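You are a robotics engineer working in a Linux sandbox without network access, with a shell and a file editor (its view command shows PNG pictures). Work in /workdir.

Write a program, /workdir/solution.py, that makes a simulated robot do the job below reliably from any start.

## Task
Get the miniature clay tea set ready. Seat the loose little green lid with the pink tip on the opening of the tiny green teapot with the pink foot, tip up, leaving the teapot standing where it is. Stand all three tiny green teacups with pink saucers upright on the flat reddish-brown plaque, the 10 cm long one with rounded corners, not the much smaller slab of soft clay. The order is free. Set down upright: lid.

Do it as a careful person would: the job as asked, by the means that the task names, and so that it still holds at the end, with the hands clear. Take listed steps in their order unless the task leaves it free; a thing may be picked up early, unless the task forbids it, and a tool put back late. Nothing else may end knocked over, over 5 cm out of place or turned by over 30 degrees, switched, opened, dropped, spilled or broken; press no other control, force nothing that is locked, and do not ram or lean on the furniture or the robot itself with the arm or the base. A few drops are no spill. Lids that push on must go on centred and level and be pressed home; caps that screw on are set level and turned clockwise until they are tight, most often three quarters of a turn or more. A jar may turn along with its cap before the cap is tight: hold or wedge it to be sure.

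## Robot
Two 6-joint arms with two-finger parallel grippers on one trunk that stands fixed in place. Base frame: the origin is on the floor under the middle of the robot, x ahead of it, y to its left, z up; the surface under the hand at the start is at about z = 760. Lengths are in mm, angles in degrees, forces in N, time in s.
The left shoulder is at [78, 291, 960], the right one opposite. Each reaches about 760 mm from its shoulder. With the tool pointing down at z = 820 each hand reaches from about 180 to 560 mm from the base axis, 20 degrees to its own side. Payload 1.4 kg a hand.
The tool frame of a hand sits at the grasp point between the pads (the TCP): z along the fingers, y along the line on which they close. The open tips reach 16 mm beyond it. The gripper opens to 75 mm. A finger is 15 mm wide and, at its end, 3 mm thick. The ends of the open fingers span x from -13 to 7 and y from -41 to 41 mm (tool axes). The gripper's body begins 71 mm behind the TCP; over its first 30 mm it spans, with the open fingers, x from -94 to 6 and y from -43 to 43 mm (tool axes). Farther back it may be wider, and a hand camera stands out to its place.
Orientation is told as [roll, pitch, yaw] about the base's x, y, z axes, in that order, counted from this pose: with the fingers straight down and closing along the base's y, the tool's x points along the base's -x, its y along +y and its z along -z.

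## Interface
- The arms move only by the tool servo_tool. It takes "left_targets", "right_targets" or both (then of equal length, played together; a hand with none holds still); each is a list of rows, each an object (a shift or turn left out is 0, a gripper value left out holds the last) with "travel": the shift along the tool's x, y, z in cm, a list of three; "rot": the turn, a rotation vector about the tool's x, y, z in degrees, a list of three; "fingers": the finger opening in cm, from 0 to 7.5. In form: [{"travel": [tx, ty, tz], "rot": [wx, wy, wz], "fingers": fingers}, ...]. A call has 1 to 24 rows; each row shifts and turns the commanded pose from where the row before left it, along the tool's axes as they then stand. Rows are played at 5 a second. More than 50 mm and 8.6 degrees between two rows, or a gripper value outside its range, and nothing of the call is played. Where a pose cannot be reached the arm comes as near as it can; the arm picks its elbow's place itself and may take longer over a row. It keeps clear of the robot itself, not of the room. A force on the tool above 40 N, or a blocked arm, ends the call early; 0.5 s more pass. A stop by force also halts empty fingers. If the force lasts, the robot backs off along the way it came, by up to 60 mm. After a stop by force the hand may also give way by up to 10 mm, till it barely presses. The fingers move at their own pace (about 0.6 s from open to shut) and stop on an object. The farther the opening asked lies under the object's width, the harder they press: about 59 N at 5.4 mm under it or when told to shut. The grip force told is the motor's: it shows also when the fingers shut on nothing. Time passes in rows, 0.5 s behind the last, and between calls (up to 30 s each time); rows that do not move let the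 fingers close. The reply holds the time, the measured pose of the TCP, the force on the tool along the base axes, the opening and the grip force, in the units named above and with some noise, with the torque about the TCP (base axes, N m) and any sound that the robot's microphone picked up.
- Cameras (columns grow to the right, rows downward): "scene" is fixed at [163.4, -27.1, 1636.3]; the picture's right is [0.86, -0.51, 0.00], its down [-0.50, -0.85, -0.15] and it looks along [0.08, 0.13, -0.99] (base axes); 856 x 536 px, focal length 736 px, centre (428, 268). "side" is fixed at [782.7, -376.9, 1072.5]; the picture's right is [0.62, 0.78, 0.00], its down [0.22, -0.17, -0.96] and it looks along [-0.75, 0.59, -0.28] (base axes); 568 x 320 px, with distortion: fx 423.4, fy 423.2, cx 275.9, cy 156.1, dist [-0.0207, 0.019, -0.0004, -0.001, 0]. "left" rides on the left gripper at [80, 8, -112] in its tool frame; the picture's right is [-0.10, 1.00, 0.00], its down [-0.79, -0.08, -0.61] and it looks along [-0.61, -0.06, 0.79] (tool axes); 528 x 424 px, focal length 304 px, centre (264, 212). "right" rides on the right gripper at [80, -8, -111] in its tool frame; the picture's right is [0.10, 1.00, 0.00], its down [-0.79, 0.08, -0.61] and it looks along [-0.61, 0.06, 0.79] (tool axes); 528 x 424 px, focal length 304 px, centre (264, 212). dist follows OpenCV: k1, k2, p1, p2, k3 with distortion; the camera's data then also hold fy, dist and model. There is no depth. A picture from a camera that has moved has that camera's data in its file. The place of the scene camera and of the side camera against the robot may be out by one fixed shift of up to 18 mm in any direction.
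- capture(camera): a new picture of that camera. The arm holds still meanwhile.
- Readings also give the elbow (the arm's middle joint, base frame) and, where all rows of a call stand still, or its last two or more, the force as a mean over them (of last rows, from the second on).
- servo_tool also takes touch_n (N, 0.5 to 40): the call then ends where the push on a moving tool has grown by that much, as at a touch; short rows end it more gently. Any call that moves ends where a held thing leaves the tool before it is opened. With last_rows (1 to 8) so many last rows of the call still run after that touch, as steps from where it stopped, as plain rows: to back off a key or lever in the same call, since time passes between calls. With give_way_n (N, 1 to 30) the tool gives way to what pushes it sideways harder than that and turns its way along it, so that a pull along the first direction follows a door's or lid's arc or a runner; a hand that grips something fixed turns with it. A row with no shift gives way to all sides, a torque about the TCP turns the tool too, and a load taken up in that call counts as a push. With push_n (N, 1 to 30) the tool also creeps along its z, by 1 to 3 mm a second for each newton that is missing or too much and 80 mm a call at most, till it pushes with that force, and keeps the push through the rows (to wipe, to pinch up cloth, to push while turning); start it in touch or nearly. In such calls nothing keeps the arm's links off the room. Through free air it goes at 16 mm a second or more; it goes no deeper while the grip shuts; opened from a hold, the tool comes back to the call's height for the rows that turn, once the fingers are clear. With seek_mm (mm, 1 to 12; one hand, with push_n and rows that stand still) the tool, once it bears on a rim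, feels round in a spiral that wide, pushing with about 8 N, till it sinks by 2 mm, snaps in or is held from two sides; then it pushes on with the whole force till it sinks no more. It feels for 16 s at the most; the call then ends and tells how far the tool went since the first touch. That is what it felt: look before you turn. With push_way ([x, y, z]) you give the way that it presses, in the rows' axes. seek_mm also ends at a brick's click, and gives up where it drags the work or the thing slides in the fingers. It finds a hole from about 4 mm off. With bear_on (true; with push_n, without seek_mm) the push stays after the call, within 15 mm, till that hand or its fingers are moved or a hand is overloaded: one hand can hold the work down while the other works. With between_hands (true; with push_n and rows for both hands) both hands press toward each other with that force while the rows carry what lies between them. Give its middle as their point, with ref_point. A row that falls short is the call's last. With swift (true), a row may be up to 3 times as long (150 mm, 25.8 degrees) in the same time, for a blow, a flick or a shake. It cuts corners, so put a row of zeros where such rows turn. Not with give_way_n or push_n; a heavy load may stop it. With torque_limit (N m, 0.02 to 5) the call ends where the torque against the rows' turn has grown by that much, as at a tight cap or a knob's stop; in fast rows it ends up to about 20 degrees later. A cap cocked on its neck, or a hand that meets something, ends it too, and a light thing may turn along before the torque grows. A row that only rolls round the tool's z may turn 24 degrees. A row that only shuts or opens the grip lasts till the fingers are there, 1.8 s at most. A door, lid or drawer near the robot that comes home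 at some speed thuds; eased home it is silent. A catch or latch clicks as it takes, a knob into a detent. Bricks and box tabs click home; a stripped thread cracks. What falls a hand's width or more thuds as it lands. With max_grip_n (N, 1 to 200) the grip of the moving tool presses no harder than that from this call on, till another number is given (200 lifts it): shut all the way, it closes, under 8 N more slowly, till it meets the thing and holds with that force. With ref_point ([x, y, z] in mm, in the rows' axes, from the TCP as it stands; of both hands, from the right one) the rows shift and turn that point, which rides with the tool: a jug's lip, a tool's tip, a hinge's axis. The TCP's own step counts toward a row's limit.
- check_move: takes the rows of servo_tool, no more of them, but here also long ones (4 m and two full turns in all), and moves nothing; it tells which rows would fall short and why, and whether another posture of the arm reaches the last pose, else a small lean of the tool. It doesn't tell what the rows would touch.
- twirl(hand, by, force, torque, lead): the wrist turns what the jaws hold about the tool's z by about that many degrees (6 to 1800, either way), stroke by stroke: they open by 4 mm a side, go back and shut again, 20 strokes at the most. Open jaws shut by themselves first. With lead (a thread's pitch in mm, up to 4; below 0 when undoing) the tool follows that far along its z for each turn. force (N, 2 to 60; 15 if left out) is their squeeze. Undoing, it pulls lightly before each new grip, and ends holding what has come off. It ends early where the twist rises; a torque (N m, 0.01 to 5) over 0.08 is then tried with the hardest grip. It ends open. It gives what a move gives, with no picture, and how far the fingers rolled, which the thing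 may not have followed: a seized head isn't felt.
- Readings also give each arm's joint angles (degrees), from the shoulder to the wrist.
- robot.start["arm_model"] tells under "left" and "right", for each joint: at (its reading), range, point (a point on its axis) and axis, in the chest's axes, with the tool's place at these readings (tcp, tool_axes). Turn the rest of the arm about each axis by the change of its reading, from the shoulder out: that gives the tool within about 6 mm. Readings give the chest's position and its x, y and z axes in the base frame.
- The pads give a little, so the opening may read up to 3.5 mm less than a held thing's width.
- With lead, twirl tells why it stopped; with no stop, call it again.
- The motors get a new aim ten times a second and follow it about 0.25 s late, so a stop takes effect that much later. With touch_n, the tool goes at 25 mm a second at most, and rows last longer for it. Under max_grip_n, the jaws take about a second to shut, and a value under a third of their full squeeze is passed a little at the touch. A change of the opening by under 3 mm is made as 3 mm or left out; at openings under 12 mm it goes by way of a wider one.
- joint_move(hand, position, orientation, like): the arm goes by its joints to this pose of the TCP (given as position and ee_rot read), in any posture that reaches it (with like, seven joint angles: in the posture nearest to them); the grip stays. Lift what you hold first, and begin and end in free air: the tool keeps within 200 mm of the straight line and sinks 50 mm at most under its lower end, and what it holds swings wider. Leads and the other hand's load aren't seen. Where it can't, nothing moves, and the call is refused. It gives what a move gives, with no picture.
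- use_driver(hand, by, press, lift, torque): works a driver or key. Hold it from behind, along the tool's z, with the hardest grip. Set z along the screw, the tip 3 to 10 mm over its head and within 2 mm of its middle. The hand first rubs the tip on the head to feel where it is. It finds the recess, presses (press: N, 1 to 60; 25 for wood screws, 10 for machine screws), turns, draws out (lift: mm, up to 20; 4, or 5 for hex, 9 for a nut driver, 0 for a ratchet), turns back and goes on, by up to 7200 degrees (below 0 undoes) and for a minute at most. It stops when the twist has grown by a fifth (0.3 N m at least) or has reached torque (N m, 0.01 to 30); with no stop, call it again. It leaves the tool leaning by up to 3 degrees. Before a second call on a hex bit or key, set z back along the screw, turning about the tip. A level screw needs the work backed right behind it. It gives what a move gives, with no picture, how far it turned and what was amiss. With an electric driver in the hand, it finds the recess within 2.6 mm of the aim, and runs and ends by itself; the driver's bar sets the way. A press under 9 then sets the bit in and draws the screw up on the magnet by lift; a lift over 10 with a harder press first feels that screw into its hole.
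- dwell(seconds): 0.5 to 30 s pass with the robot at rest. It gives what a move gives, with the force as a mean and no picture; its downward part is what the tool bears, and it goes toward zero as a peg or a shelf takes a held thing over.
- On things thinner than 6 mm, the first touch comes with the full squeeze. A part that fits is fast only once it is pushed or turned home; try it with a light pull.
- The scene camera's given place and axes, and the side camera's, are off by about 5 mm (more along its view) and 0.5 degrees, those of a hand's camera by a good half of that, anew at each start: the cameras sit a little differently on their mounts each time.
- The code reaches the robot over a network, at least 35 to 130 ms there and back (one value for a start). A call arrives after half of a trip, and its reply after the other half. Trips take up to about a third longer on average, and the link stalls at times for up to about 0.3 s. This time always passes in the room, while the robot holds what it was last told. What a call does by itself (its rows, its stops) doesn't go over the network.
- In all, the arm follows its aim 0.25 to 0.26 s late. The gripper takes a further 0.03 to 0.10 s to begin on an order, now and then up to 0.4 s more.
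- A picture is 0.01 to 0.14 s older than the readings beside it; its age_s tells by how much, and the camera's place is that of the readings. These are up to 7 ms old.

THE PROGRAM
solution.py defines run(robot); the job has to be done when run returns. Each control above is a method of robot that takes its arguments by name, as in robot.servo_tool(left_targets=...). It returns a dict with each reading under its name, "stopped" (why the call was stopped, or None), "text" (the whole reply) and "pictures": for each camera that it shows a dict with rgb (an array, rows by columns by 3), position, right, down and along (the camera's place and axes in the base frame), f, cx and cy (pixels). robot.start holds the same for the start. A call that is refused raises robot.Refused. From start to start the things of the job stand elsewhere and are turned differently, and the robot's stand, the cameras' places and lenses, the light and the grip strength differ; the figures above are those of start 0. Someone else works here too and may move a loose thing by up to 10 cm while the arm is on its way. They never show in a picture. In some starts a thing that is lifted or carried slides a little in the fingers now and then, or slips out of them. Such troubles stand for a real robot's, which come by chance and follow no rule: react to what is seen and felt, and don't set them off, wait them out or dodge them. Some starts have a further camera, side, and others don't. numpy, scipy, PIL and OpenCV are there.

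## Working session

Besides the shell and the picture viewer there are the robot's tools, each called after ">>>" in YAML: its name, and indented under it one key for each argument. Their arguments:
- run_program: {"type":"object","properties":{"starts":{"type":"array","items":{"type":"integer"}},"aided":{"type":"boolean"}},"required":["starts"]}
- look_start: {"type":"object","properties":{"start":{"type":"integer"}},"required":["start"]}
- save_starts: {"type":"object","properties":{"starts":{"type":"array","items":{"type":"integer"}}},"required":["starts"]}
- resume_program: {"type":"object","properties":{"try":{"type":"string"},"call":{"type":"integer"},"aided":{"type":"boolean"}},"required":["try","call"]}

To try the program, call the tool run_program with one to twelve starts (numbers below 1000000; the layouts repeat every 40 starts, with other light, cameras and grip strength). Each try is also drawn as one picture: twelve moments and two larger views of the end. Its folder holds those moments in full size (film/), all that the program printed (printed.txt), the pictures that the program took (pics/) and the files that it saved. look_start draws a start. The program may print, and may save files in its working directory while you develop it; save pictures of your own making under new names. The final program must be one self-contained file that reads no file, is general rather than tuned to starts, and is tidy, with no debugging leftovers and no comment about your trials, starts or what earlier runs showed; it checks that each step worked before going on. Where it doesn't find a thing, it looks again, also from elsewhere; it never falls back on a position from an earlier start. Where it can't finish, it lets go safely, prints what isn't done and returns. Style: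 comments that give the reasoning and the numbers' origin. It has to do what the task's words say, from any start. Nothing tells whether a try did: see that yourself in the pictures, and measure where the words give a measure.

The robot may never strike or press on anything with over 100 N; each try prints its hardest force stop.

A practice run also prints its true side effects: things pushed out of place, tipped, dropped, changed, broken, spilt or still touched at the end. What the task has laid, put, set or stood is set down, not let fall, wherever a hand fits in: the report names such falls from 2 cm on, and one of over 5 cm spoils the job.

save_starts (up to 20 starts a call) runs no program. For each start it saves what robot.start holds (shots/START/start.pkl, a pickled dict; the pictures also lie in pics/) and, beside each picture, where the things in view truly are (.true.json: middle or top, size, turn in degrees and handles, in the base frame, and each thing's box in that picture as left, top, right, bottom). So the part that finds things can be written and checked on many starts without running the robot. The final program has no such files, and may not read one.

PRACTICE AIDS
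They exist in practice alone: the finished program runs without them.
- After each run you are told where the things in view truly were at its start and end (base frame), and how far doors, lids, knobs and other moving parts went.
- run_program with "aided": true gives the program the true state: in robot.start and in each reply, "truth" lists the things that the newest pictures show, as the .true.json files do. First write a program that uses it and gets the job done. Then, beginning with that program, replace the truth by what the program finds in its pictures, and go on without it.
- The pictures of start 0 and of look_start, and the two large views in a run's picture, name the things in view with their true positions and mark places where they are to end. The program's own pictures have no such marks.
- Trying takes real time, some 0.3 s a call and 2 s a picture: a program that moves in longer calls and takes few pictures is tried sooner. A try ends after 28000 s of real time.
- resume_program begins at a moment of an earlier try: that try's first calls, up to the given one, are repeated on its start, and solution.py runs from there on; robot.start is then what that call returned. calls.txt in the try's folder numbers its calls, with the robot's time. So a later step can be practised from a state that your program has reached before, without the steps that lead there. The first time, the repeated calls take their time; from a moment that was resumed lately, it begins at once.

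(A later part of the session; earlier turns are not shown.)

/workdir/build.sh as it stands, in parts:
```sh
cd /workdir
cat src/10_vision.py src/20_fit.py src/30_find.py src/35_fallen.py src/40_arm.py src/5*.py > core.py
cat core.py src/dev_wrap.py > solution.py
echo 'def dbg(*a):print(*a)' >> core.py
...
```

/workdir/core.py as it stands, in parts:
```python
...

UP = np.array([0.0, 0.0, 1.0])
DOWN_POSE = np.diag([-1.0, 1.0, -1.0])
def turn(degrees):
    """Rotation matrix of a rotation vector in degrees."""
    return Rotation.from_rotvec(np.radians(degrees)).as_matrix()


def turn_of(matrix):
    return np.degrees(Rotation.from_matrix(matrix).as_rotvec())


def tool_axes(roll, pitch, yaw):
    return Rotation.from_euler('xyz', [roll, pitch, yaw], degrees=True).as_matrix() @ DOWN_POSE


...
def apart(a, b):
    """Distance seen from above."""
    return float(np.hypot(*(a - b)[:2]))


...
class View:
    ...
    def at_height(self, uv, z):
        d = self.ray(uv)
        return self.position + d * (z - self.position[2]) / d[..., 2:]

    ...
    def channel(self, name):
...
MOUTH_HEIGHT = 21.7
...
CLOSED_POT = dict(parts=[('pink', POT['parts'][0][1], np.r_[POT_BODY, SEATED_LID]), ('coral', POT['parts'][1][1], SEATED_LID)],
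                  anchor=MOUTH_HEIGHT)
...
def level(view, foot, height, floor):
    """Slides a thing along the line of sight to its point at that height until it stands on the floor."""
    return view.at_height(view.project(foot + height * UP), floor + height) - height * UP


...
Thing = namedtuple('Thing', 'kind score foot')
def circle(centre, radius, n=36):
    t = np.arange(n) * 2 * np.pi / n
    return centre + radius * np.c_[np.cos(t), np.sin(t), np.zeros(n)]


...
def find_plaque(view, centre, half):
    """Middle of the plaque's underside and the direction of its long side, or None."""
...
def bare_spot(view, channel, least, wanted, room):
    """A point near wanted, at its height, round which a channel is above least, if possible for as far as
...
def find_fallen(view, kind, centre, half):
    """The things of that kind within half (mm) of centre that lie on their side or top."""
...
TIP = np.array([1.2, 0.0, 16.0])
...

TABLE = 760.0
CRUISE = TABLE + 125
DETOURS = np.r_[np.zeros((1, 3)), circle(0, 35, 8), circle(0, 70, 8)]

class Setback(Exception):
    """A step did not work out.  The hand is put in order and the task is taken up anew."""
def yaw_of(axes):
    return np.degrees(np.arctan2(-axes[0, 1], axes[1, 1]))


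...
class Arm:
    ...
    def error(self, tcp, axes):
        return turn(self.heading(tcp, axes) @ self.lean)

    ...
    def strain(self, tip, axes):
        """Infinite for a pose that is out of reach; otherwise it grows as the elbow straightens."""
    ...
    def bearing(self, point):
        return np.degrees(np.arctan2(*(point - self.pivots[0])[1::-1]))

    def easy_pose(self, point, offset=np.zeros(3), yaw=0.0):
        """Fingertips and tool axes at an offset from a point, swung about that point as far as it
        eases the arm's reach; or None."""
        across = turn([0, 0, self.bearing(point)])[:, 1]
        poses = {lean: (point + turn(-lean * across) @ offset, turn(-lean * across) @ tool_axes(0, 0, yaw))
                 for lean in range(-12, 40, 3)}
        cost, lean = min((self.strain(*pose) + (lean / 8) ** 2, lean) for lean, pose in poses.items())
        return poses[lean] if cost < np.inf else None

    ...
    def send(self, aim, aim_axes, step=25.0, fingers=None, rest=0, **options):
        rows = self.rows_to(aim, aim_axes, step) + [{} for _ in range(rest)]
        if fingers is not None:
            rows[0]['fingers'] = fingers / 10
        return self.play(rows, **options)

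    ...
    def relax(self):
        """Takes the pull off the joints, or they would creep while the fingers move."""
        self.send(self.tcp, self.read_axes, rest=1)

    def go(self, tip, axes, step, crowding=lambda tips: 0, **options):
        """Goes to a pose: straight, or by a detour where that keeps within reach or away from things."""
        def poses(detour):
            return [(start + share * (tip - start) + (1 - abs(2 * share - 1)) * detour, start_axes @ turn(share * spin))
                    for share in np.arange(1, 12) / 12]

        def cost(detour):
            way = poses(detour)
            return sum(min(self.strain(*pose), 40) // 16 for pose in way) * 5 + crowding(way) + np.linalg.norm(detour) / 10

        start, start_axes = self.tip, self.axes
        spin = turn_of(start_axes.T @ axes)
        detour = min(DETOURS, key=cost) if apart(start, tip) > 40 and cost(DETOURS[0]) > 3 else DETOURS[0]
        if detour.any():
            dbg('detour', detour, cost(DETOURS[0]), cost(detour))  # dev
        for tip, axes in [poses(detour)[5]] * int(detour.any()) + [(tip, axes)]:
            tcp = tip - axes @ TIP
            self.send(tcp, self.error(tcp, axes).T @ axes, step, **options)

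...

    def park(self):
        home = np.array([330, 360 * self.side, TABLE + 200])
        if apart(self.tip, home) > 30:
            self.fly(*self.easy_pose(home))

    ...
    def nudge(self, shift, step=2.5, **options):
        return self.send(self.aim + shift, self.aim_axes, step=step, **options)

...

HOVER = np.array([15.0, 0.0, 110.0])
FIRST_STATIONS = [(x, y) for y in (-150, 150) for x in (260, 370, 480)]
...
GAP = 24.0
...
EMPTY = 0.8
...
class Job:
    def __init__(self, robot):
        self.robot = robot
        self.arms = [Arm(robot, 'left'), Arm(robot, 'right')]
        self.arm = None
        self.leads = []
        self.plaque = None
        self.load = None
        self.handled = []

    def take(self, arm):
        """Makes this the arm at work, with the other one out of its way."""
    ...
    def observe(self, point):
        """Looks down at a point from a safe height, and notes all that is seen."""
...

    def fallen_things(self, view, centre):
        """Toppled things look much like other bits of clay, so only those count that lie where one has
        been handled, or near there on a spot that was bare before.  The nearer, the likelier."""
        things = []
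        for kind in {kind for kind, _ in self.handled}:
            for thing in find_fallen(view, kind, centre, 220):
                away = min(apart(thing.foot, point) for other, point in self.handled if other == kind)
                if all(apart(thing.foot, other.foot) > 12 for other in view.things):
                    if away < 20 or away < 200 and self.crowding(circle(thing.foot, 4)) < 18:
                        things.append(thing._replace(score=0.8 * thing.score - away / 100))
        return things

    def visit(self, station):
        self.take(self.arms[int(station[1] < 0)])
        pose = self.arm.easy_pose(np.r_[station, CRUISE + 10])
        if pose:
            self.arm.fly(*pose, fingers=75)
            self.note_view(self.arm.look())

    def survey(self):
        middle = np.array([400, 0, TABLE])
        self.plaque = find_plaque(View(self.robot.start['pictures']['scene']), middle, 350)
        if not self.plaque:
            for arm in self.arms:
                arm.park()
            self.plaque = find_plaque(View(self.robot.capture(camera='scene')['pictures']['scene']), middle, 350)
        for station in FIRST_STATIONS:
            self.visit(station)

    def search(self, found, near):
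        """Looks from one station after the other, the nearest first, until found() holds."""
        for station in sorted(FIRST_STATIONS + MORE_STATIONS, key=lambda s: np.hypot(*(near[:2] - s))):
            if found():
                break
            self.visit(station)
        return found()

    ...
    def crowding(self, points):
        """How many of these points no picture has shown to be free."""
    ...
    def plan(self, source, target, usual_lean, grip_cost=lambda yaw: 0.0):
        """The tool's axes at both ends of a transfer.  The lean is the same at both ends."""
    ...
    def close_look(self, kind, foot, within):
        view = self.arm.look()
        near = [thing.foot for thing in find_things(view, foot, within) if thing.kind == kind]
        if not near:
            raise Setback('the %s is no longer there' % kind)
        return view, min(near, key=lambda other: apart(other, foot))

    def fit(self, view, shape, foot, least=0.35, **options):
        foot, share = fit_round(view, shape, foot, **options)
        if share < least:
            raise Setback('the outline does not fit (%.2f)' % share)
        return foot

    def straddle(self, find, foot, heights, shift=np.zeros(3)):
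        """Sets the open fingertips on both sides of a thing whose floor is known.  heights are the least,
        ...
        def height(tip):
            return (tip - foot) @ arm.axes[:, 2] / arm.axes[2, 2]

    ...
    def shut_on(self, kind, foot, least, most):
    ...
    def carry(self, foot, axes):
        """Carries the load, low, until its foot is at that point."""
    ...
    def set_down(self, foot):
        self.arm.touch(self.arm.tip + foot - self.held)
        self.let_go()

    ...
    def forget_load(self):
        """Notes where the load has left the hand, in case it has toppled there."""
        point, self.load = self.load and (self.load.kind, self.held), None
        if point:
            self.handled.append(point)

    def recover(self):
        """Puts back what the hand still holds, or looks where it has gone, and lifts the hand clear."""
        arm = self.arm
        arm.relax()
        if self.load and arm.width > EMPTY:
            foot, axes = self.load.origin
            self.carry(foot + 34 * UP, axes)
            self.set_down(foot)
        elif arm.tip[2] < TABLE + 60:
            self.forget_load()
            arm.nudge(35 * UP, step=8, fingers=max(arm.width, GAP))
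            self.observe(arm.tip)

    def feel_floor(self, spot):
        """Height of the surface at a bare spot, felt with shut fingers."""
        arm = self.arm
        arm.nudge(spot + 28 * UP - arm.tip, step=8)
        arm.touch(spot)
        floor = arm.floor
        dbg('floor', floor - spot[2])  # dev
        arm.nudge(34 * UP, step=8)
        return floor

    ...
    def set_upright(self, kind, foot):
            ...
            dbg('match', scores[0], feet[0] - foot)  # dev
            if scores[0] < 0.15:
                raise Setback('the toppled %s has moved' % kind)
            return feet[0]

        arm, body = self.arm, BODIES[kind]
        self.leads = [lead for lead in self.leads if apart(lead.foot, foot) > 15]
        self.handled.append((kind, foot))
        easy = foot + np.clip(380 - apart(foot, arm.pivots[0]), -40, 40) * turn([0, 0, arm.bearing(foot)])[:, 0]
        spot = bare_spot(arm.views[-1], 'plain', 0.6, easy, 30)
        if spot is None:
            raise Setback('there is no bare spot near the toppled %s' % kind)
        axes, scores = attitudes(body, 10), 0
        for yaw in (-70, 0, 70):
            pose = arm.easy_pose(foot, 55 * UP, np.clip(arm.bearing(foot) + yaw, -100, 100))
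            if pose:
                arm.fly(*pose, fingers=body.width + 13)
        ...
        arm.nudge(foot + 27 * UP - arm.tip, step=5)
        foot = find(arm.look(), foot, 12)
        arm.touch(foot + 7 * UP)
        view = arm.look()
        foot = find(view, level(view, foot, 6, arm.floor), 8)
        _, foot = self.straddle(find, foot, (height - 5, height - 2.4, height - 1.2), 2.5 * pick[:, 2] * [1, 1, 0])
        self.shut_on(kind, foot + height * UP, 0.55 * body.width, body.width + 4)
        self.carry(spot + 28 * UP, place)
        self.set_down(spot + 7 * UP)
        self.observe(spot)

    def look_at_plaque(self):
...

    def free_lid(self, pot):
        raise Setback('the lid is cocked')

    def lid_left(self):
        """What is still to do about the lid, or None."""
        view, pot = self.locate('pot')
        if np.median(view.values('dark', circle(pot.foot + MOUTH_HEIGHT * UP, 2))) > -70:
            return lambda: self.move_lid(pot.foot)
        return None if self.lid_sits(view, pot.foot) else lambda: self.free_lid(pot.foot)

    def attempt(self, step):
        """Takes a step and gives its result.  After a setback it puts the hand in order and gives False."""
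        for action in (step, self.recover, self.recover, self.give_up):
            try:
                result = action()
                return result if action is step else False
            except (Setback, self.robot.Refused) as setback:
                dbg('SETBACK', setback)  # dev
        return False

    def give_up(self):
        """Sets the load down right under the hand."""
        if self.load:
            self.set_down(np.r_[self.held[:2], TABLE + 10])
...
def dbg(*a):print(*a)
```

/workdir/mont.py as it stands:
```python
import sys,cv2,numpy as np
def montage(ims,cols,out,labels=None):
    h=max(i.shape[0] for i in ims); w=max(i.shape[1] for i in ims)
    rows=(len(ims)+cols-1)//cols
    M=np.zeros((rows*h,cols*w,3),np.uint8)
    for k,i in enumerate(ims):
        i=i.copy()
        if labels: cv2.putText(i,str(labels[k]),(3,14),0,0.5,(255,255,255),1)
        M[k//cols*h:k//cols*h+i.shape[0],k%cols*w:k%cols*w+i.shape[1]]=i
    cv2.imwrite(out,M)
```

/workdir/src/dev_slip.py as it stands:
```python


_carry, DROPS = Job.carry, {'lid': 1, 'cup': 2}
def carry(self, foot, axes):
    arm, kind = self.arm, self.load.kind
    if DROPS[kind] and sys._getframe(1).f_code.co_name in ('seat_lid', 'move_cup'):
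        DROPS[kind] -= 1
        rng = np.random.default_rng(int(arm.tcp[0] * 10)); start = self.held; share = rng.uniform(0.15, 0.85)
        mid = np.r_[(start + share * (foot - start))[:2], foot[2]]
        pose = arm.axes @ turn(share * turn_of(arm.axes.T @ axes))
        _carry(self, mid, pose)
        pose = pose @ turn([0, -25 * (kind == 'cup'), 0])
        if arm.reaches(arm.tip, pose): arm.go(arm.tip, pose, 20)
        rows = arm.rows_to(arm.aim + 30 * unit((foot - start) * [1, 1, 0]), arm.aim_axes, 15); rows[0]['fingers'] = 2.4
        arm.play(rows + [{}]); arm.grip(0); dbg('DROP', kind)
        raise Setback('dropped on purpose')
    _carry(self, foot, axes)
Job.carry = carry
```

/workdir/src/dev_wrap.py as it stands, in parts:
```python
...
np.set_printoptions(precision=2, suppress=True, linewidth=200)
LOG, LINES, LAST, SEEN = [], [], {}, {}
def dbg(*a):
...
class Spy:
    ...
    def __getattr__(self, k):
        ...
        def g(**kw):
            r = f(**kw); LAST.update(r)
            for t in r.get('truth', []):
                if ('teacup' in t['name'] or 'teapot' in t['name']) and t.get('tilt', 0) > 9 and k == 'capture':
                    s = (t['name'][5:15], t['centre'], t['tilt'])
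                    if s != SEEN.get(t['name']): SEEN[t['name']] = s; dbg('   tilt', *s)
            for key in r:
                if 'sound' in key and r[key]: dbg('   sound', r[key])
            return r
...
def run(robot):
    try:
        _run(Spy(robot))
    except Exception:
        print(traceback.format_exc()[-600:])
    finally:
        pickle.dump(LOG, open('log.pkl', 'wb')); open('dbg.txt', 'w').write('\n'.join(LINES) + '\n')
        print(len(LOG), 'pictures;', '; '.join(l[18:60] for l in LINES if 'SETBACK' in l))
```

View /workdir/v/a.png

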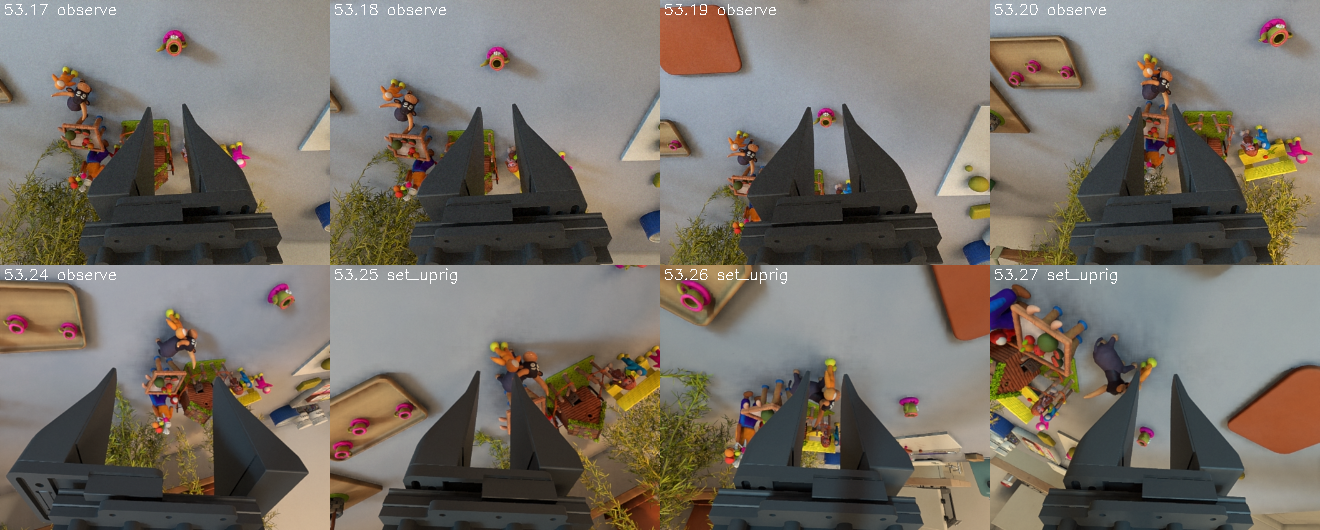

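```bash
cd /workdir && cat an46.py; cat dv.py; ls -la fallen.pkl; ls runs/*/log.pkl | wc -l; du -sh runs; df -h . | tail -1
```

```text
from dv import *
import time,collections
D=pickle.load(open('fallen.pkl','rb'))
ang=lambda a:(int(round(np.degrees(np.arccos(a[2])))),int(round(np.degrees(np.arctan2(a[1],a[0]))))%360)
for ev in dict.fromkeys(d['ev'] for d in D):
    E=[d for d in D if d['ev']==ev];b=BODIES[E[0]['kind']];A=attitudes(b,10);S=[];F=[]
    for d in E:
        v=vw(d);c=np.r_[d['c'][:2],760.]
        f=[t for t in find_fallen(v,d['kind'],c,100) if apart(t.foot,c)<25];F.append(round(f[0].score,2) if f else 0)
        if f:S.append(match(v,b,f[0].foot,A,5)[0])
    if S:print(ev,E[0]['kind'],E[0]['tilt'],np.array(F),ang(A[np.sum(S,0).argmax()]))
fp=collections.defaultdict(list);n=0;t0=time.time()
for f in sorted(glob.glob('runs/026*/log.pkl')):
    for d in pickle.load(open(f,'rb')):
        if d['tag'] in('observe','visit'):
            v=vw(d);c=v.at_height(v.centre-(0,60),760);n+=1
            for k in('lid','cup'):
                for t in find_fallen(v,k,c,220):
                    T=[x for x in d['truth'] if 'centre' in x];x=min(T,key=lambda x:apart(np.array(x['centre']),t.foot))
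                    fp[k,x['name'] if apart(np.array(x['centre']),t.foot)<25 else '?',d['tag']].append(t.score)
print(n,(time.time()-t0)/n)
for k,s in sorted(fp.items()):print(k,len(s),np.round(np.percentile(s,[50,100]),2))
from core import *
import pickle,glob
from mont import montage
np.set_printoptions(precision=2,suppress=True,linewidth=200)
def vw(d):
    v=View(d['picture'],d['position'],d['axes']);v.hidden=d['hidden'].copy();v.tool=d['tool'];v.tip=d['tip'];v.d=d;return v
def crop(v,X,half=24,z=8,pts=(),gain=1.0):
    u=np.round(v.project(X)).astype(int);im=np.pad(v.rgb,((300,300),(300,300),(0,0)))
    c=im[u[1]-half+300:u[1]+half+300,u[0]-half+300:u[0]+half+300]
    c=cv2.resize(np.clip(c*gain,0,255).astype('uint8')[...,::-1],None,fx=z,fy=z,interpolation=cv2.INTER_CUBIC)
    for P,col in pts:
        for p in P:cv2.circle(c,tuple(np.round((p-u+half)*z-.5).astype(int).tolist()),1,col,-1)
    return c
def sil(v,shape,foot,axes=np.eye(3)):
    out=[]
    for part in shape['parts']:
        s=foot+part[1]@axes.T;i,n=outline(v,s);out+=list(v.project(s[i]))
    return out
def start_views(s):
    from tr import truth
    st=pickle.load(open(f'shots/{s}/start.pkl','rb'));import json
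    for cam in ('left','right','scene'):
        v=View(st['pictures'][cam]);v.things=json.load(open(glob.glob(f'shots/{s}/pics/*{cam}.true.json')[0]))['things'];v.cam=cam;v.start=st;yield v
-rw-r--r-- 1 agent agent 62915505 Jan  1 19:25 fallen.pkl
63
3.8G	runs
/dev/vda        252G  5.4G   76G   7% /
```

```bash
cd /workdir && time python an46.py
```

```text
48.18 lid 125 [0.77 0.77 0.79 0.75 0.69] (118, 120)
48.33 cup 180 [0.83 0.84 0.77 0.8 ] (180, 0)
49.17 lid 115 [0.68 0.66 0.61] (118, 160)
49.37 cup 106 [0.53 0.54 0.51 0.4  0.63] (105, 110)
53.17 lid 115 [0.   0.7  0.76 0.78 0.86 0.76] (118, 270)
53.28 cup 103 [0.6  0.68 0.   0.77 0.44] (105, 280)
53.44 cup 106 [0.48 0.51 0.64 0.57 0.6  0.68] (105, 50)
56.17 lid 115 [0.69 0.68 0.62 0.87 0.79 0.8 ] (118, 320)
56.28 cup 105 [0.44 0.5  0.69 0.4  0.7 ] (105, 190)
56.42 cup 180 [0.83 0.84 0.86 0.8  0.81 0.83] (180, 0)
58.17 lid 115 [0.7  0.68 0.69 0.66 0.66 0.7 ] (118, 160)
58.28 cup 105 [0.7  0.72 0.69 0.73 0.82] (105, 330)
58.40 cup 180 [0.68 0.69 0.68] (180, 0)
58.48 cup 107 [0.57 0.56 0.66 0.57 0.47] (105, 30)
183 0.5603742599487305
('cup', '?', 'observe') 34 [0.37 0.73]
('cup', '?', 'visit') 18 [0.37 0.49]
('cup', 'clay doll', 'visit') 1 [0.34 0.34]
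('cup', 'clay ox', 'visit') 2 [0.33 0.34]
('cup', 'clay plate', 'observe') 23 [0.59 0.8 ]
('cup', 'clay plate', 'visit') 21 [0.61 0.79]
('cup', 'clay teacup with pressed-on saucer', 'observe') 176 [0.61 0.77]
('cup', 'clay teacup with pressed-on saucer', 'visit') 85 [0.57 0.82]
('cup', 'clay teapot', 'observe') 6 [0.33 0.36]
('cup', 'clay teapot', 'visit') 8 [0.35 0.49]
('cup', 'clay teapot lid', 'observe') 10 [0.34 0.43]
('cup', 'small wooden tray', 'observe') 7 [0.61 0.68]
('cup', 'small wooden tray', 'visit') 6 [0.6 0.7]
('lid', '?', 'observe') 77 [0.44 0.93]
('lid', '?', 'visit') 40 [0.43 0.69]
('lid', 'blue clay figurine', 'observe') 12 [0.35 0.43]
('lid', 'blue clay figurine', 'visit') 1 [0.33 0.33]
('lid', 'clay apple', 'visit') 1 [0.36 0.36]
('lid', 'clay doll', 'observe') 2 [0.4 0.4]
('lid', 'clay lemon', 'visit') 9 [0.64 0.78]
('lid', 'clay plate', 'observe') 4 [0.61 0.71]
('lid', 'clay plum', 'visit') 1 [0.71 0.71]
('lid', 'clay teapot lid', 'observe') 2 [0.54 0.55]
('lid', 'clay teapot lid', 'visit') 7 [0.56 0.59]
('lid', 'clay water well', 'observe') 12 [0.49 0.54]
('lid', 'clay water well', 'visit') 7 [0.48 0.52]
('lid', 'clay watermelon', 'visit') 3 [0.36 0.37]
('lid', 'orange clay figurine', 'observe') 65 [0.49 0.68]
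('lid', 'orange clay figurine', 'visit') 13 [0.34 0.53]
('lid', 'pea of soft clay', 'visit') 1 [0.87 0.87]
real	1m51.236s
user	1m51.320s
sys	0m0.496s
```

```bash
cd /workdir && cp -r src src_bak30 && python - <<'E'
import re
def sub(f,a,b):
    s=open(f).read(); assert s.count(a)==1,(f,a,s.count(a)); open(f,'w').write(s.replace(a,b))
open('src/35_fallen.py','a').write('''

def new_spots(before, after):
    """Points on the table where the later of two pictures of a fixed camera shows a patch of green or
    pink that the earlier one lacks."""
    old, new = [view.channel('is olive') + view.channel('is pink') for view in (before, after)]
    gain = cv2.GaussianBlur(new - cv2.dilate(old, np.ones((3, 3))), (0, 0), 2)
    peaks = (gain == cv2.dilate(gain, np.ones((15, 15)))) & (gain > 0.08)
    return after.at_height(np.argwhere(peaks)[:, ::-1] + 0.5, TABLE + 6)
''')
sub('src/40_arm.py','TABLE = 760.0\n','')
sub('src/10_vision.py','UP = np.array','TABLE = 760.0\nUP = np.array')
A='src/40_arm.py'
sub(A,'''    def easy_pose(self, point, offset=np.zeros(3), yaw=0.0):
        """Fingertips and tool axes at an offset from a point, swung about that point as far as it
        eases the arm's reach; or None."""
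        across = turn([0, 0, self.bearing(point)])[:, 1]
        poses = {lean: (point + turn(-lean * across) @ offset, turn(-lean * across) @ tool_axes(0, 0, yaw))
                 for lean in range(-12, 40, 3)}
''','''    def outwards(self, point, lean):
        """The turn that points the fingers away from the shoulder by lean degrees."""
        return turn(-lean * turn([0, 0, self.bearing(point)])[:, 1])

    def easy_pose(self, point, offset=np.zeros(3), yaw=0.0):
        """Fingertips and tool axes at an offset from a point, swung about that point as far as it
        eases the arm's reach; or None."""
        poses = {lean: (point + self.outwards(point, lean) @ offset, self.outwards(point, lean) @ tool_axes(0, 0, yaw))
                 for lean in range(-12, 40, 3)}
''')
s=open(A).read()
a=s.index('    def go(self'); b=s.index('    def park(')
s=s[:a]+'''    def go(self, tip, axes, step, crowding=lambda way: 0, **options):
        """Goes to a pose: straight, or with a shift and a lean on the way where that keeps the hand
        within reach or away from things."""
        def poses(shift, lean):
            return [(start + share * (tip - start) + bulge * shift, self.outwards(tip, bulge * lean) @ start_axes @ turn(share * spin))
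                    for share, bulge in zip(SHARES, 1 - abs(2 * SHARES - 1))]

        def cost(detour):
            way = poses(*detour)
            beyond = sum(min(self.strain(*pose), 40) // 16 for pose in way)
            return 5 * beyond + crowding(way) + np.linalg.norm(detour[0]) / 10 + abs(detour[1]) / 10

        start, start_axes = self.tip, self.axes
        spin = turn_of(start_axes.T @ axes)
        shifts = DETOURS if apart(start, tip) > 40 else DETOURS[:1]
        way, detours = [(tip, axes)], [(shift, lean) for shift in shifts for lean in (0, 18, 36, -18)]
        if cost(detours[0]) > 3:
            shift, lean = min(detours, key=cost)
            if shift.any() or lean:
                dbg('detour', shift, lean, cost(detours[0]), cost((shift, lean)))  # dev
                way.insert(0, poses(shift, lean)[len(SHARES) // 2])
        for tip, axes in way:
            tcp = tip - axes @ TIP
            self.send(tcp, self.error(tcp, axes).T @ axes, step, **options)

    def over(self, tip, axes, z):
        """The easy pose at height z over a pose."""
        return self.easy_pose(np.r_[tip[:2], z], yaw=yaw_of(axes)) or (tip + 30 * UP, axes)

    def fly(self, tip, axes, **options):
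        """Goes to a pose; to a distant one by way of the cruising height."""
        if apart(tip, self.tip) > 30:
            for pose in ((self.tip, self.axes), (tip, axes)):
                if pose[0][2] < CRUISE - 30:
                    self.go(*self.over(*pose, CRUISE), 35, **options)
        self.go(tip, axes, 35 if tip[2] > CRUISE - 30 else 20, rest=1, **options)

'''+s[b:]
s=s.replace('DETOURS = np.r_','SHARES = np.arange(1, 12) / 12\nDETOURS = np.r_')
open(A,'w').write(s)
J='src/50_job.py'
sub(J,'''        self.handled = []
''','''        self.handled = []
        self.first_scene, self.strays = None, []
''')
s=open(J).read()
a=s.index('    def fallen_things('); b=s.index('    def visit(')
s=s[:a]+'''    def fallen_things(self, view, centre):
        """Toppled things look much like other bits of clay, so only those count that lie where one has
        been handled, or where the scene camera has seen something new.  They are likelier if the spot
        was bare before."""
        things = []
        for kind in {kind for kind, _ in self.handled}:
            for thing in find_fallen(view, kind, centre, 220):
                away = min(apart(thing.foot, point) for other, point in self.handled if other == kind)
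                new = any(apart(thing.foot, stray) < 45 for stray in self.strays)
                if (away < 20 or new) and all(apart(thing.foot, other.foot) > 12 for other in view.things):
                    bare = away < 20 or self.crowding(circle(thing.foot, 4)) < 18
                    things.append(thing._replace(score=0.8 * thing.score - away / 300 - 0.5 * (not bare)))
        return things

    def scene(self):
        """The scene camera's view, with both hands out of the way."""
        for arm in self.arms:
            arm.park()
        return View(self.robot.capture(camera='scene')['pictures']['scene'])

    def look_for_strays(self):
        """Notes where the thing that was handled last may have got to."""
        kind, point = self.handled[-1]
        self.strays = [spot - 6 * UP for spot in new_spots(self.first_scene, self.scene()) if apart(spot, point) < 300]
        dbg('strays', np.array(self.strays)[..., :2].round().tolist())  # dev
        self.leads += [Thing('fallen ' + kind, -0.2 - apart(spot, point) / 300, spot) for spot in self.strays + [point]]

'''+s[b:]
a=s.index('    def survey('); b=s.index('    def search(')
s=s[:a]+'''    def survey(self):
        self.first_scene = self.scene()
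        self.plaque = find_plaque(self.first_scene, MIDDLE, 350)
        for station in FIRST_STATIONS:
            self.visit(station)

'''+s[b:]
s=s.replace('np.array([400, 0, TABLE])','MIDDLE').replace('HOVER = np','MIDDLE = np.array([400, 0, TABLE])\nHOVER = np')
a=s.index('    def recover('); b=s.index('    def feel_floor(')
s=s[:a]+'''    def recover(self):
        """Puts back what the hand still holds, lifts the hand clear and looks where things have got to."""
        arm = self.arm
        arm.relax()
        if self.load and arm.width > EMPTY:
            foot, axes = self.load.origin
            self.carry(foot + 34 * UP, axes)
            self.set_down(foot)
        self.forget_load()
        if arm.tip[2] < TABLE + 60:
            arm.go(*arm.over(arm.tip, arm.axes, arm.tip[2] + 50), 8, fingers=max(arm.width, GAP))
        if self.handled:
            self.look_for_strays()

'''+s[b:]
s=s.replace('''        self.set_down(spot + 7 * UP)
        self.observe(spot)
''','''        self.set_down(spot + 7 * UP)
        self.look_for_strays()
''')
s=s.replace("np.clip(380 - apart(foot, arm.pivots[0]), -40, 40)","np.clip(330 - apart(foot, arm.pivots[0]), -70, 70)")
s=s.replace('''    def free_lid(self, pot):
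        raise Setback('the lid is cocked')
''','''    def free_lid(self, pot):
        """Takes a lid that sits askew off the teapot and sets it on the table."""
        def find(view, foot):
            return level(view, self.fit(view, CLOSED_POT, foot, 0.2, fixed_range=True), MOUTH_HEIGHT, foot[2])

        arm = self.arm
        axes = self.plan(pot + 25 * UP, pot + 25 * UP, 5)[0]
        arm.fly(pot + 70 * UP, axes, fingers=0)
        view, pot = self.close_look('pot', pot, 25)
        spot = bare_spot(view, 'plain', 0.6, pot, 32)
        if spot is None:
            raise Setback('there is no bare spot near the teapot')
        spot[2] = self.feel_floor(spot)
        pot = level(view, pot, MOUTH_HEIGHT, spot[2])
        arm.nudge(pot + 50 * UP - arm.tip, step=8, fingers=GAP, rest=1)
        view, pot = self.close_look('pot', pot, 15)
        view, pot = self.straddle(find, find(view, pot), (23.2, 24.0, 25.0))
        self.shut_on('lid', pot + MOUTH_HEIGHT * UP, 6, 13)
        self.load = self.load._replace(origin=(spot, axes))
        self.carry(spot + 45 * UP, axes)
        self.set_down(spot)
        self.look_for_strays()
''')
open(J,'w').write(s)
sub('src/dev_wrap.py',"            r = f(**kw); LAST.update(r)\n","            r = f(**kw); LAST.update(r)\n            if kw.get('camera') == 'scene': SCENES.append((r['pictures']['scene'], r.get('truth', [])))\n            if 'out of reach' in r['text']: dbg('   text', r['text'][:200].replace('\\n', ' '))\n")
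sub('src/dev_wrap.py',"LOG, LINES, LAST, SEEN = [], [], {}, {}","LOG, LINES, LAST, SEEN, SCENES = [], [], {}, {}, []")
sub('src/dev_wrap.py',"pickle.dump(LOG, open('log.pkl', 'wb'));","pickle.dump(LOG, open('log.pkl', 'wb')); pickle.dump(SCENES, open('scenes.pkl', 'wb'));")
sub('src/dev_wrap.py',"s = (t['name'][5:15], t['centre'], t['tilt'])\n                    if s != SEEN.get(t['name']): SEEN[t['name']] = s; dbg('   tilt', *s)","s = (t['name'][5:15], tuple(t['centre']), t['tilt'])\n                    if s not in SEEN: SEEN[s] = 1; dbg('   tilt', *s)")
E
sh build.sh && cat core.py src/dev_wrap.py src/dev_slip.py > solution.py; grep -n "def dbg" solution.py
```

```text
1353:def dbg(*a):print(*a)
1359:def dbg(*a):
```

>>> run_program:
  starts: [53,58,44,70]
  aided: true

```text
start 53: the program ran to its end; ended at 511 s after 349 calls; force stops 0; side effects: none; picture: runs/031_start53/film.png
truly, at the start (base frame, mm): clay teapot lid middle [402.0, 251.0, 766.0], turned -139.0 degrees; clay teapot middle [483.0, 247.0, 771.0], turned -86.0 degrees; clay teacup with pressed-on saucer middle [533.0, -69.0, 770.0], turned 7.0 degrees; clay base plaque top [380.0, 100.0, 766.0], turned -90.0 degrees; clay teacup with pressed-on saucer middle [515.0, -36.0, 769.0], turned -128.0 degrees; clay teacup with pressed-on saucer middle [525.0, 5.0, 769.0], turned -119.0 degrees; clay base plaque middle [380.0, 100.0, 763.0], turned -90.0 degrees; orange clay figurine middle [512.0, 117.0, 779.0], turned -90.0 degrees; clay ox middle [540.0, 123.0, 787.0], turned -90.0 degrees; clay watermelon half middle [583.0, 124.0, 800.0], turned -90.0 degrees; clay watermelon half middle [580.0, 114.0, 800.0], turned -90.0 degrees; clay watermelon middle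 [584.0, 102.0, 804.0], turned -90.0 degrees; clay strawberry middle [598.0, 121.0, 801.0], turned -90.0 degrees; clay fruit cart middle [596.0, 111.0, 780.0], turned -90.0 degrees; clay orange middle [609.0, 122.0, 803.0], turned -90.0 degrees; small wooden tray middle [515.0, -35.0, 764.0], turned -90.0 degrees
truly, at the end (base frame, mm): clay teapot lid middle [483.0, 249.0, 786.0], turned 175.0 degrees; clay teapot middle [483.0, 247.0, 771.0], turned -86.0 degrees; clay teacup with pressed-on saucer middle [384.0, 130.0, 772.0], turned 77.0 degrees; clay base plaque top [380.0, 100.0, 766.0], turned -90.0 degrees; clay teacup with pressed-on saucer middle [371.0, 76.0, 771.0], turned 118.0 degrees; clay teacup with pressed-on saucer middle [397.0, 103.0, 771.0], turned -134.0 degrees; banding wheel plate middle [340.0, -530.0, 814.0], turned to -0.0 degrees (shut 0.0, open 360.0); clay plum middle [509.0, -310.0, 773.0], turned -40.0 degrees; clay lemon middle [509.0, -276.0, 773.0], turned -90.0 degrees; clay flatbread middle [509.0, -240.0, 769.0], turned -90.0 degrees; clay pail middle [551.0, -322.0, 777.0], turned -90.0 degrees; clay cooking pot middle [549.0, -286.0, 774.0], turned -90.0 degrees; clay plate middle [507.0, -202.0, 769.0], turned -90.0 degrees; clay water pitcher middle [553.0, -252.0, 776.0], turned -90.0 degrees; clay plate middle [507.0, -168.0, 769.0], turned -90.0 degrees; clay griddle middle [547.0, -210.0, 770.0], turned -110.0 degrees
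truly, parts that move: clay house door turns from 0 (shut) to 100 (open) degrees: 38 at the start, 38 to 38 on the way, 38 at the end; banding wheel plate turns from 0 (shut) to 360 (open) degrees: -0 at the start, -0 to -0 on the way, -0 at the end
lid False cups True
74 pictures; dropped on purpose; dropped on purpose; dropped on purpose; the outline does not fit (0.33); the outline does not fit (0.31); the outline does not fit (0.32); the outline does not fit (0.34); the outline does not fit (0.30); the outline does not fit (0.33); out of reach; the outline does not fit (0.34)

start 58: the program ran to its end; ended at 847 s after 591 calls; force stops 0; side effects: none; picture: runs/031_start58/film.png
truly, at the start (base frame, mm): clay teapot lid middle [370.0, 210.0, 766.0], turned 33.0 degrees; clay teapot middle [481.0, 157.0, 771.0], turned 10.0 degrees; clay teacup with pressed-on saucer middle [448.0, -125.0, 770.0], turned 91.0 degrees; clay base plaque top [330.0, 50.0, 766.0], turned -90.0 degrees; clay teacup with pressed-on saucer middle [465.0, -86.0, 769.0], turned -128.0 degrees; clay teacup with pressed-on saucer middle [449.0, -44.0, 769.0], turned -157.0 degrees; clay base plaque middle [330.0, 50.0, 763.0], turned -90.0 degrees; clay plate middle [457.0, -218.0, 769.0], turned -90.0 degrees; small wooden tray middle [465.0, -85.0, 764.0], turned -90.0 degrees; orange clay figurine middle [462.0, 67.0, 779.0], turned -90.0 degrees; clay plate middle [457.0, -252.0, 769.0], turned -90.0 degrees; clay cooking stove middle [493.0, -212.0, 774.0], turned -82.0 degrees; clay ox middle [489.0, 73.0, 787.0], turned -90.0 degrees; clay flatbread middle [459.0, -290.0, 769.0], turned -90.0 degrees; clay griddle middle [497.0, -260.0, 770.0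], turned -110.0 degrees; clay watermelon half middle [533.0, 74.0, 800.0], turned -90.0 degrees
truly, at the end (base frame, mm): clay teapot lid middle [481.0, 159.0, 786.0], turned -26.0 degrees; clay teapot middle [483.0, 158.0, 771.0], turned 10.0 degrees; clay teacup with pressed-on saucer middle [340.0, 53.0, 772.0], turned 160.0 degrees; clay base plaque top [327.0, 53.0, 766.0], turned -90.0 degrees; clay teacup with pressed-on saucer middle [319.0, 75.0, 771.0], turned -111.0 degrees; clay teacup with pressed-on saucer middle [321.0, 22.0, 771.0], turned -21.0 degrees; clay plum middle [459.0, -360.0, 773.0], turned -40.0 degrees; clay lemon middle [459.0, -326.0, 773.0], turned -90.0 degrees; clay flatbread middle [459.0, -290.0, 769.0], turned -90.0 degrees; clay pail middle [501.0, -372.0, 777.0], turned -90.0 degrees; clay cooking pot middle [499.0, -336.0, 774.0], turned -90.0 degrees; clay plate middle [457.0, -252.0, 769.0], turned -90.0 degrees; clay water pitcher middle [503.0, -302.0, 776.0], turned -90.0 degrees; banding wheel plate middle [290.0, -580.0, 814.0], turned to -0.0 degrees (shut 0.0, open 360.0); clay plate middle [457.0, -218.0, 769.0], turned -90.0 degrees; clay griddle middle [497.0, -260.0, 770.0], turned -110.0 degrees
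truly, parts that move: banding wheel plate turns from 0 (shut) to 360 (open) degrees: -0 at the start, -0 to -0 on the way, -0 at the end; clay house door turns from 0 (shut) to 100 (open) degrees: 38 at the start, 38 to 38 on the way, 38 at the end
lid True cups True
140 pictures; dropped on purpose; dropped on purpose; dropped on purpose; the grip is 1.7 mm wide

start 44: the program ran to its end; ended at 668 s after 468 calls; force stops 0; side effects: none; picture: runs/031_start44/film.png
truly, at the start (base frame, mm): clay teapot lid middle [406.0, 313.0, 766.0], turned -166.0 degrees; clay teapot middle [563.0, 164.0, 771.0], turned -169.0 degrees; clay teacup with pressed-on saucer middle [503.0, -121.0, 770.0], turned -80.0 degrees; clay base plaque top [380.0, 50.0, 766.0], turned -90.0 degrees; clay teacup with pressed-on saucer middle [515.0, -86.0, 769.0], turned -128.0 degrees; clay teacup with pressed-on saucer middle [495.0, -45.0, 769.0], turned 51.0 degrees; clay base plaque middle [380.0, 50.0, 763.0], turned -90.0 degrees; orange clay figurine middle [512.0, 67.0, 779.0], turned -90.0 degrees; clay ox middle [539.0, 73.0, 787.0], turned -90.0 degrees; clay watermelon half middle [583.0, 74.0, 800.0], turned -90.0 degrees; clay watermelon half middle [580.0, 64.0, 800.0], turned -90.0 degrees; blue clay figurine middle [635.0, 234.0, 782.0], turned -90.0 degrees; clay watermelon middle [584.0, 52.0, 804.0], turned -90.0 degrees; clay strawberry middle [598.0, 71.0, 801.0], turned -90.0 degrees; clay doll middle [644.0, 217.0, 784.0], turned -90.0 degrees; clay fruit cart middle [596.0, 61.0, 780.0], turned -90.0 degrees
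truly, at the end (base frame, mm): clay teapot lid middle [559.0, 168.0, 786.0], turned -21.0 degrees; clay teapot middle [557.0, 168.0, 771.0], turned -169.0 degrees; clay teacup with pressed-on saucer middle [376.0, 79.0, 772.0], turned -104.0 degrees; clay base plaque top [380.0, 50.0, 766.0], turned -90.0 degrees; clay teacup with pressed-on saucer middle [403.0, 14.0, 771.0], turned -126.0 degrees; clay teacup with pressed-on saucer middle [377.0, 26.0, 771.0], turned 33.0 degrees; clay plum middle [509.0, -360.0, 773.0], turned -40.0 degrees; clay lemon middle [509.0, -326.0, 773.0], turned -90.0 degrees; banding wheel plate middle [340.0, -580.0, 814.0], turned to -0.0 degrees (shut 0.0, open 360.0); clay flatbread middle [509.0, -290.0, 769.0], turned -90.0 degrees; clay plate middle [507.0, -252.0, 769.0], turned -90.0 degrees; clay cooking pot middle [549.0, -336.0, 774.0], turned -90.0 degrees; clay pail middle [551.0, -372.0, 777.0], turned -90.0 degrees; clay water pitcher middle [553.0, -302.0, 776.0], turned -90.0 degrees; clay plate middle [507.0, -218.0, 769.0], turned -90.0 degrees; banding wheel middle [340.0, -580.0, 778.0], turned -90.0 degrees
truly, parts that move: banding wheel plate turns from 0 (shut) to 360 (open) degrees: -0 at the start, -0 to -0 on the way, -0 at the end; clay house door turns from 0 (shut) to 100 (open) degrees: 38 at the start, 38 to 38 on the way, 38 at the end
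lid False cups True
100 pictures; dropped on purpose; dropped on purpose; dropped on purpose; something is in the way of the fingers; out of reach; out of reach; out of reach; out of reach; out of reach; out of reach; out of reach

start 70: the program ran to its end; ended at 537 s after 387 calls; force stops 0; side effects: none; picture: runs/031_start70/film.png
truly, at the start (base frame, mm): clay teapot lid middle [359.0, 229.0, 766.0], turned 172.0 degrees; clay teapot middle [583.0, 299.0, 771.0], turned 159.0 degrees; clay teacup with pressed-on saucer middle [512.0, -68.0, 770.0], turned -70.0 degrees; clay base plaque top [380.0, 100.0, 766.0], turned -90.0 degrees; clay teacup with pressed-on saucer middle [515.0, -36.0, 769.0], turned -128.0 degrees; clay teacup with pressed-on saucer middle [558.0, -13.0, 765.0], turned -98.0 degrees; clay base plaque middle [380.0, 100.0, 763.0], turned -90.0 degrees; orange clay figurine middle [512.0, 117.0, 779.0], turned -90.0 degrees; small wooden tray middle [515.0, -35.0, 764.0], turned -90.0 degrees; clay ox middle [540.0, 123.0, 787.0], turned -90.0 degrees; clay plate middle [507.0, -168.0, 769.0], turned -90.0 degrees; clay watermelon half middle [583.0, 124.0, 800.0], turned -90.0 degrees; clay plate middle [507.0, -202.0, 769.0], turned -90.0 degrees; clay watermelon half middle [580.0, 114.0, 800.0], turned -90.0 degrees; clay watermelon middle [584.0, 102.0, 804.0], turned -90.0 degrees; clay cooking stove middle [543.0, -162.0, 774.0], turned -82.0 degrees
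truly, at the end (base frame, mm): clay teapot lid middle [586.0, 297.0, 786.0], turned 67.0 degrees; clay teapot middle [583.0, 298.0, 771.0], turned 159.0 degrees; clay teacup with pressed-on saucer middle [376.0, 77.0, 772.0], turned 55.0 degrees; clay base plaque top [381.0, 101.0, 766.0], turned -90.0 degrees; clay teacup with pressed-on saucer middle [393.0, 100.0, 771.0], turned -6.0 degrees; clay teacup with pressed-on saucer middle [382.0, 136.0, 771.0], turned -109.0 degrees; banding wheel plate middle [340.0, -530.0, 814.0], turned to -0.0 degrees (shut 0.0, open 360.0); banding wheel middle [340.0, -530.0, 778.0], turned -90.0 degrees; clay plum middle [509.0, -310.0, 773.0], turned -40.0 degrees; clay lemon middle [509.0, -276.0, 773.0], turned -90.0 degrees; clay flatbread middle [509.0, -240.0, 769.0], turned -90.0 degrees; clay pail middle [551.0, -322.0, 777.0], turned -90.0 degrees; clay cooking pot middle [549.0, -286.0, 774.0], turned -90.0 degrees; clay plate middle [507.0, -202.0, 769.0], turned -90.0 degrees; clay water pitcher middle [553.0, -252.0, 776.0], turned -90.0 degrees; clay plate middle [507.0, -168.0, 769.0], turned -90.0 degrees
truly, parts that move: banding wheel plate turns from 0 (shut) to 360 (open) degrees: -0 at the start, -0 to -0 on the way, -0 at the end; clay house door turns from 0 (shut) to 100 (open) degrees: 38 at the start, 38 to 38 on the way, 38 at the end
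lid True cups True
89 pictures; dropped on purpose; dropped on purpose; dropped on purpose
```

```bash
cd /workdir; for s in 53 44; do echo == $s; cut -c1-170 runs/031_start$s/dbg.txt | grep -v -E "straddle|press|slide|match" | head -75; done
```

```text
== 53
  2     9 calibrated right [-2.89  1.61  0.  ] 1.00
  7    23 calibrated left [0.49 0.08 0.  ] 1.00
 12    33 plan left 0.45 4 -7.50 -30.00
 17    58 shut 10.60 [0.25 0.22 2.64]
 18    66 DROP lid
 18    66 SETBACK dropped on purpose
 18    72 strays [[466.0, 222.0]]
 20    76 plan left 1.78 8 7.50 -30.00
 24    98 shut 10.60 [ 0.7  -0.24  2.55]
 25   100 detour [ 24.75 -24.75   0.  ] 0 13.00 4.50
 28   113 lip 1.60
 28   113 stroke 0 [1.1  1.91] [2.17 1.89 0.  ] 10.84 [483.79 248.2  759.94]
 29   118 stroke 1 [0. 0.] [0.94 0.24 0.05] 9.29 [484.06 247.24 759.94]
 30   123 stroke 2 [-0.1  0. ] [-0.35  0.46 -1.89] 7.37 [484.22 246.89 759.94]
 30   123 pushed -1.89 [1.6  0.25 2.47]
 31   130 sits 1.08
 32   132 placed 0
 34   141 plan right 5.82 20 37.50 30.00
 34   141 cup [523.08 -31.07 760.  ] 230.00 [ 1.   -0.04 -0.  ] -31.63
 35   154 floor 4.02
 37   168 shut 9.60 [-0.23  1.18  5.46]
 37   176 DROP cup
 37   176 SETBACK dropped on purpose
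 37   183    tilt teacup wit (472.0, -10.0, 768.0) 45
 37   183 strays [[476.0, -14.0]]
 38   187 placed 0
 39   189 plan right 5.89 12 0.00 30.00
 39   189 cup [474.67  -5.03 760.  ] 230.00 [-1.    0.03  0.  ] 6.59
 40   201 floor 4.06
 42   214 shut 13.50 [-0.66 -0.88  4.5 ]
 42   222 DROP cup
 42   222 SETBACK dropped on purpose
 42   229 strays [[467.0, 12.0]]
 43   233 placed 0
 45   242 plan left 4.43 12 -7.50 -37.50
 45   242 cup [461.85   8.08 760.  ] 140.00 [-1.    0.05  0.  ] 18.45
 46   254 floor 1.97
 49   272 shut 9.20 [-1.01  0.5   6.37]
 50   276 spot [-12.22   4.39 -22.33]
 51   293 placed 1
 53   302 plan right 9.86 25 37.50 22.50
 53   302 cup [533.69  11.95 760.  ] 240.00 [0.05 1.   0.  ] -14.16
 54   315 floor 5.37
 57   335 shut 9.20 [ 0.42 -0.71  5.64]
 58   340 spot [-11.44  -3.95 -21.28]
 59   354 placed 2
 60   357 plan right 8.28 20 -15.00 52.50
 60   357 cup [541.24 -64.34 760.  ] 300.00 [ 1.   -0.07 -0.  ] -14.37
 61   368 floor 3.62
 63   379 shut 9.90 [ 0.3  -1.16  5.9 ]
 64   385 spot [-11.09 -11.48 -31.19]
 65   400 placed 3
 66   404 SETBACK the outline does not fit (0.33)
 66   411 strays [[376.0, 71.0], [396.0, 104.0], [390.0, 125.0]]
 67   417 SETBACK the outline does not fit (0.31)
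 67   424 strays [[377.0, 73.0], [396.0, 104.0], [390.0, 125.0]]
 68   430 SETBACK the outline does not fit (0.32)
 68   437 strays [[376.0, 71.0], [396.0, 104.0], [390.0, 125.0]]
 69   443 SETBACK the outline does not fit (0.34)
 69   450 strays [[377.0, 73.0], [396.0, 104.0], [390.0, 125.0]]
 70   456 SETBACK the outline does not fit (0.30)
 70   464 strays [[376.0, 71.0], [396.0, 104.0], [390.0, 125.0]]
 71   469 SETBACK the outline does not fit (0.33)
 71   477 strays [[377.0, 73.0], [396.0, 104.0], [390.0, 125.0]]
 72   482 sits 3.59
 72   482 plan right inf -8 -105.00 -105.00
 72   482 SETBACK out of reach
 72   490 strays [[377.0, 73.0], [396.0, 104.0], [390.0, 125.0]]
 73   495 SETBACK the outline does not fit (0.34)
 73   503 strays [[377.0, 73.0], [397.0, 105.0], [390.0, 125.0]]
 74   507 placed 3
== 44
  2    10 calibrated right [0.14 3.2  0.  ] 0.97
  7    25 calibrated left [1.83 1.8  0.  ] 1.00
 12    35 plan left 13.55 -4 -22.50 105.00
 16    56 shut 10.70 [0.83 0.33 2.4 ]
 17    65 DROP lid
 17    65 SETBACK dropped on purpose
 17    71    tilt teapot lid (426.0, 220.0, 765.0) 115
 17    71 strays [[419.0, 218.0]]
 23    89 turn 118.00 -30.00 36.68 -18 -30.00 32 -52.50
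 28   120 shut 10.60 [-0.85 -0.41 -1.66]
 28   138    tilt teapot lid (399.0, 239.0, 766.0) 55
 28   138 strays [[393.0, 239.0], [291.0, 454.0], [318.0, 460.0]]
 34   155 turn 54.00 -80.00 3.26 -27 -80.00 27.00 15.00
 38   180 shut 10.70 [-0.4   1.1  -2.24]
 38   199 strays [[376.0, 264.0], [293.0, 455.0], [319.0, 461.0]]
 40   205 plan left 14.23 16 -7.50 -15.00
 45   234 shut 10.90 [ 0.21 -0.44  2.73]
 49   250 lip -1.38
 49   250 stroke 0 [0.57 2.13] [0.   1.37 0.  ] 10.54 [565.87 160.41 761.66]
 50   255 stroke 1 [0. 0.] [ 0.2   0.14 -0.76] 11.18 [565.68 160.39 761.66]
 51   260 stroke 2 [-0.3 -0.2] [ 2.11 -0.74  0.37] 11.96 [562.58 161.61 761.66]
 52   264 stroke 3 [-0.3 -0.2] [ 1.01 -0.48  0.15] 11.75 [563.15 161.21 761.66]
 53   269 stroke 4 [-0.3 -0.2] [ 2.37 -0.79  0.44] 12.14 [561.25 161.66 761.66]
 54   274 stroke 5 [-0.3 -0.2] [ 0.87 -0.13  0.11] 11.75 [561.46 161.36 761.66]
 55   279 stroke 6 [-0.3 -0.2] [ 4.29 -1.5   0.15] 11.81 [557.59 162.6  761.66]
 56   284 stroke 7 [-0.3 -0.2] [ 0.92 -0.51  0.18] 11.64 [558.29 162.36 761.66]
 57   289 stroke 8 [-0.3 -0.2] [-0.58 -0.04 -1.  ] 10.84 [558.95 162.01 761.66]
 57   289 pushed -1.00 [ 1.39 -0.03  2.55]
 58   294 sits 1.23
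 59   297 placed 0
 61   306 plan right 2.93 12 37.50 52.50
 61   306 cup [522.42 -76.93 760.  ] 230.00 [ 1.   -0.03 -0.  ] -32.87
 62   318 floor 3.45
 65   336 shut 9.30 [ 2.26 -1.38  6.3 ]
 65   337 detour [ 0. 35.  0.] 0 12.00 6.50
 65   345 DROP cup
 65   345 SETBACK dropped on purpose
 65   352 strays [[456.0, -46.0], [545.0, 170.0], [564.0, 161.0]]
 66   356 placed 0
 67   358 plan right 3.74 8 0.00 45.00
 67   358 cup [463.75 -34.14 760.  ] 230.00 [-1.  0.  0.] 15.00
 68   369 floor 2.60
 71   386 shut 9.60 [-2.96 -0.82  3.82]
 71   395 DROP cup
 71   395 SETBACK dropped on purpose
 71   402 strays [[399.0, 7.0], [545.0, 170.0], [564.0, 161.0]]
 72   406 placed 1
 73   408 plan right 3.27 12 75.00 45.00
 73   408 cup [500.2  -36.45 760.  ] 50.00 [0.03 1.   0.  ] -17.42
 74   421 floor 4.16
 77   438 shut 9.80 [ 0.8  -0.45  6.39]
 78   443 spot [ -7.92  -8.55 -19.73]
 79   458 placed 2
 80   460 plan right 2.75 12 82.50 52.50
 80   460 cup [ 509.32 -115.57  760.  ] 290.00 [ 0.01 -1.   -0.  ] -21.34
 81   474 floor 3.68
 83   506 SETBACK something is in the way of the fingers
 83   513 strays [[371.0, 15.0], [483.0, -136.0], [399.0, 7.0], [545.0, 170.0], [564.0, 161.0]]
 84   516 placed 2
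 85   519 plan right 2.25 12 75.00 52.50
 85   519 cup [ 499.93 -120.08  760.  ] 280.00 [-0. -1. -0.] -17.00
 86   533 floor 3.58
 89   552 shut 9.80 [ 1.39 -0.17  6.35]
 90   557 spot [ -9.24 -12.47 -30.31]
 91   572 placed 3
 92   575 sits 2.97
 92   575 plan right inf -8 -105.00 -105.00
 92   575 SETBACK out of reach
 92   581 strays [[371.0, 15.0], [399.0, 7.0], [372.0, 72.0], [545.0, 170.0], [564.0, 161.0]]
 93   586 sits 3.45
 93   586 plan right inf -8 -105.00 -105.00
 93   586 SETBACK out of reach
 93   593 strays [[371.0, 15.0], [399.0, 7.0], [372.0, 72.0], [545.0, 170.0], [564.0, 161.0]]
 94   598 sits 3.64
 94   598 plan right inf -8 -105.00 -105.00
```

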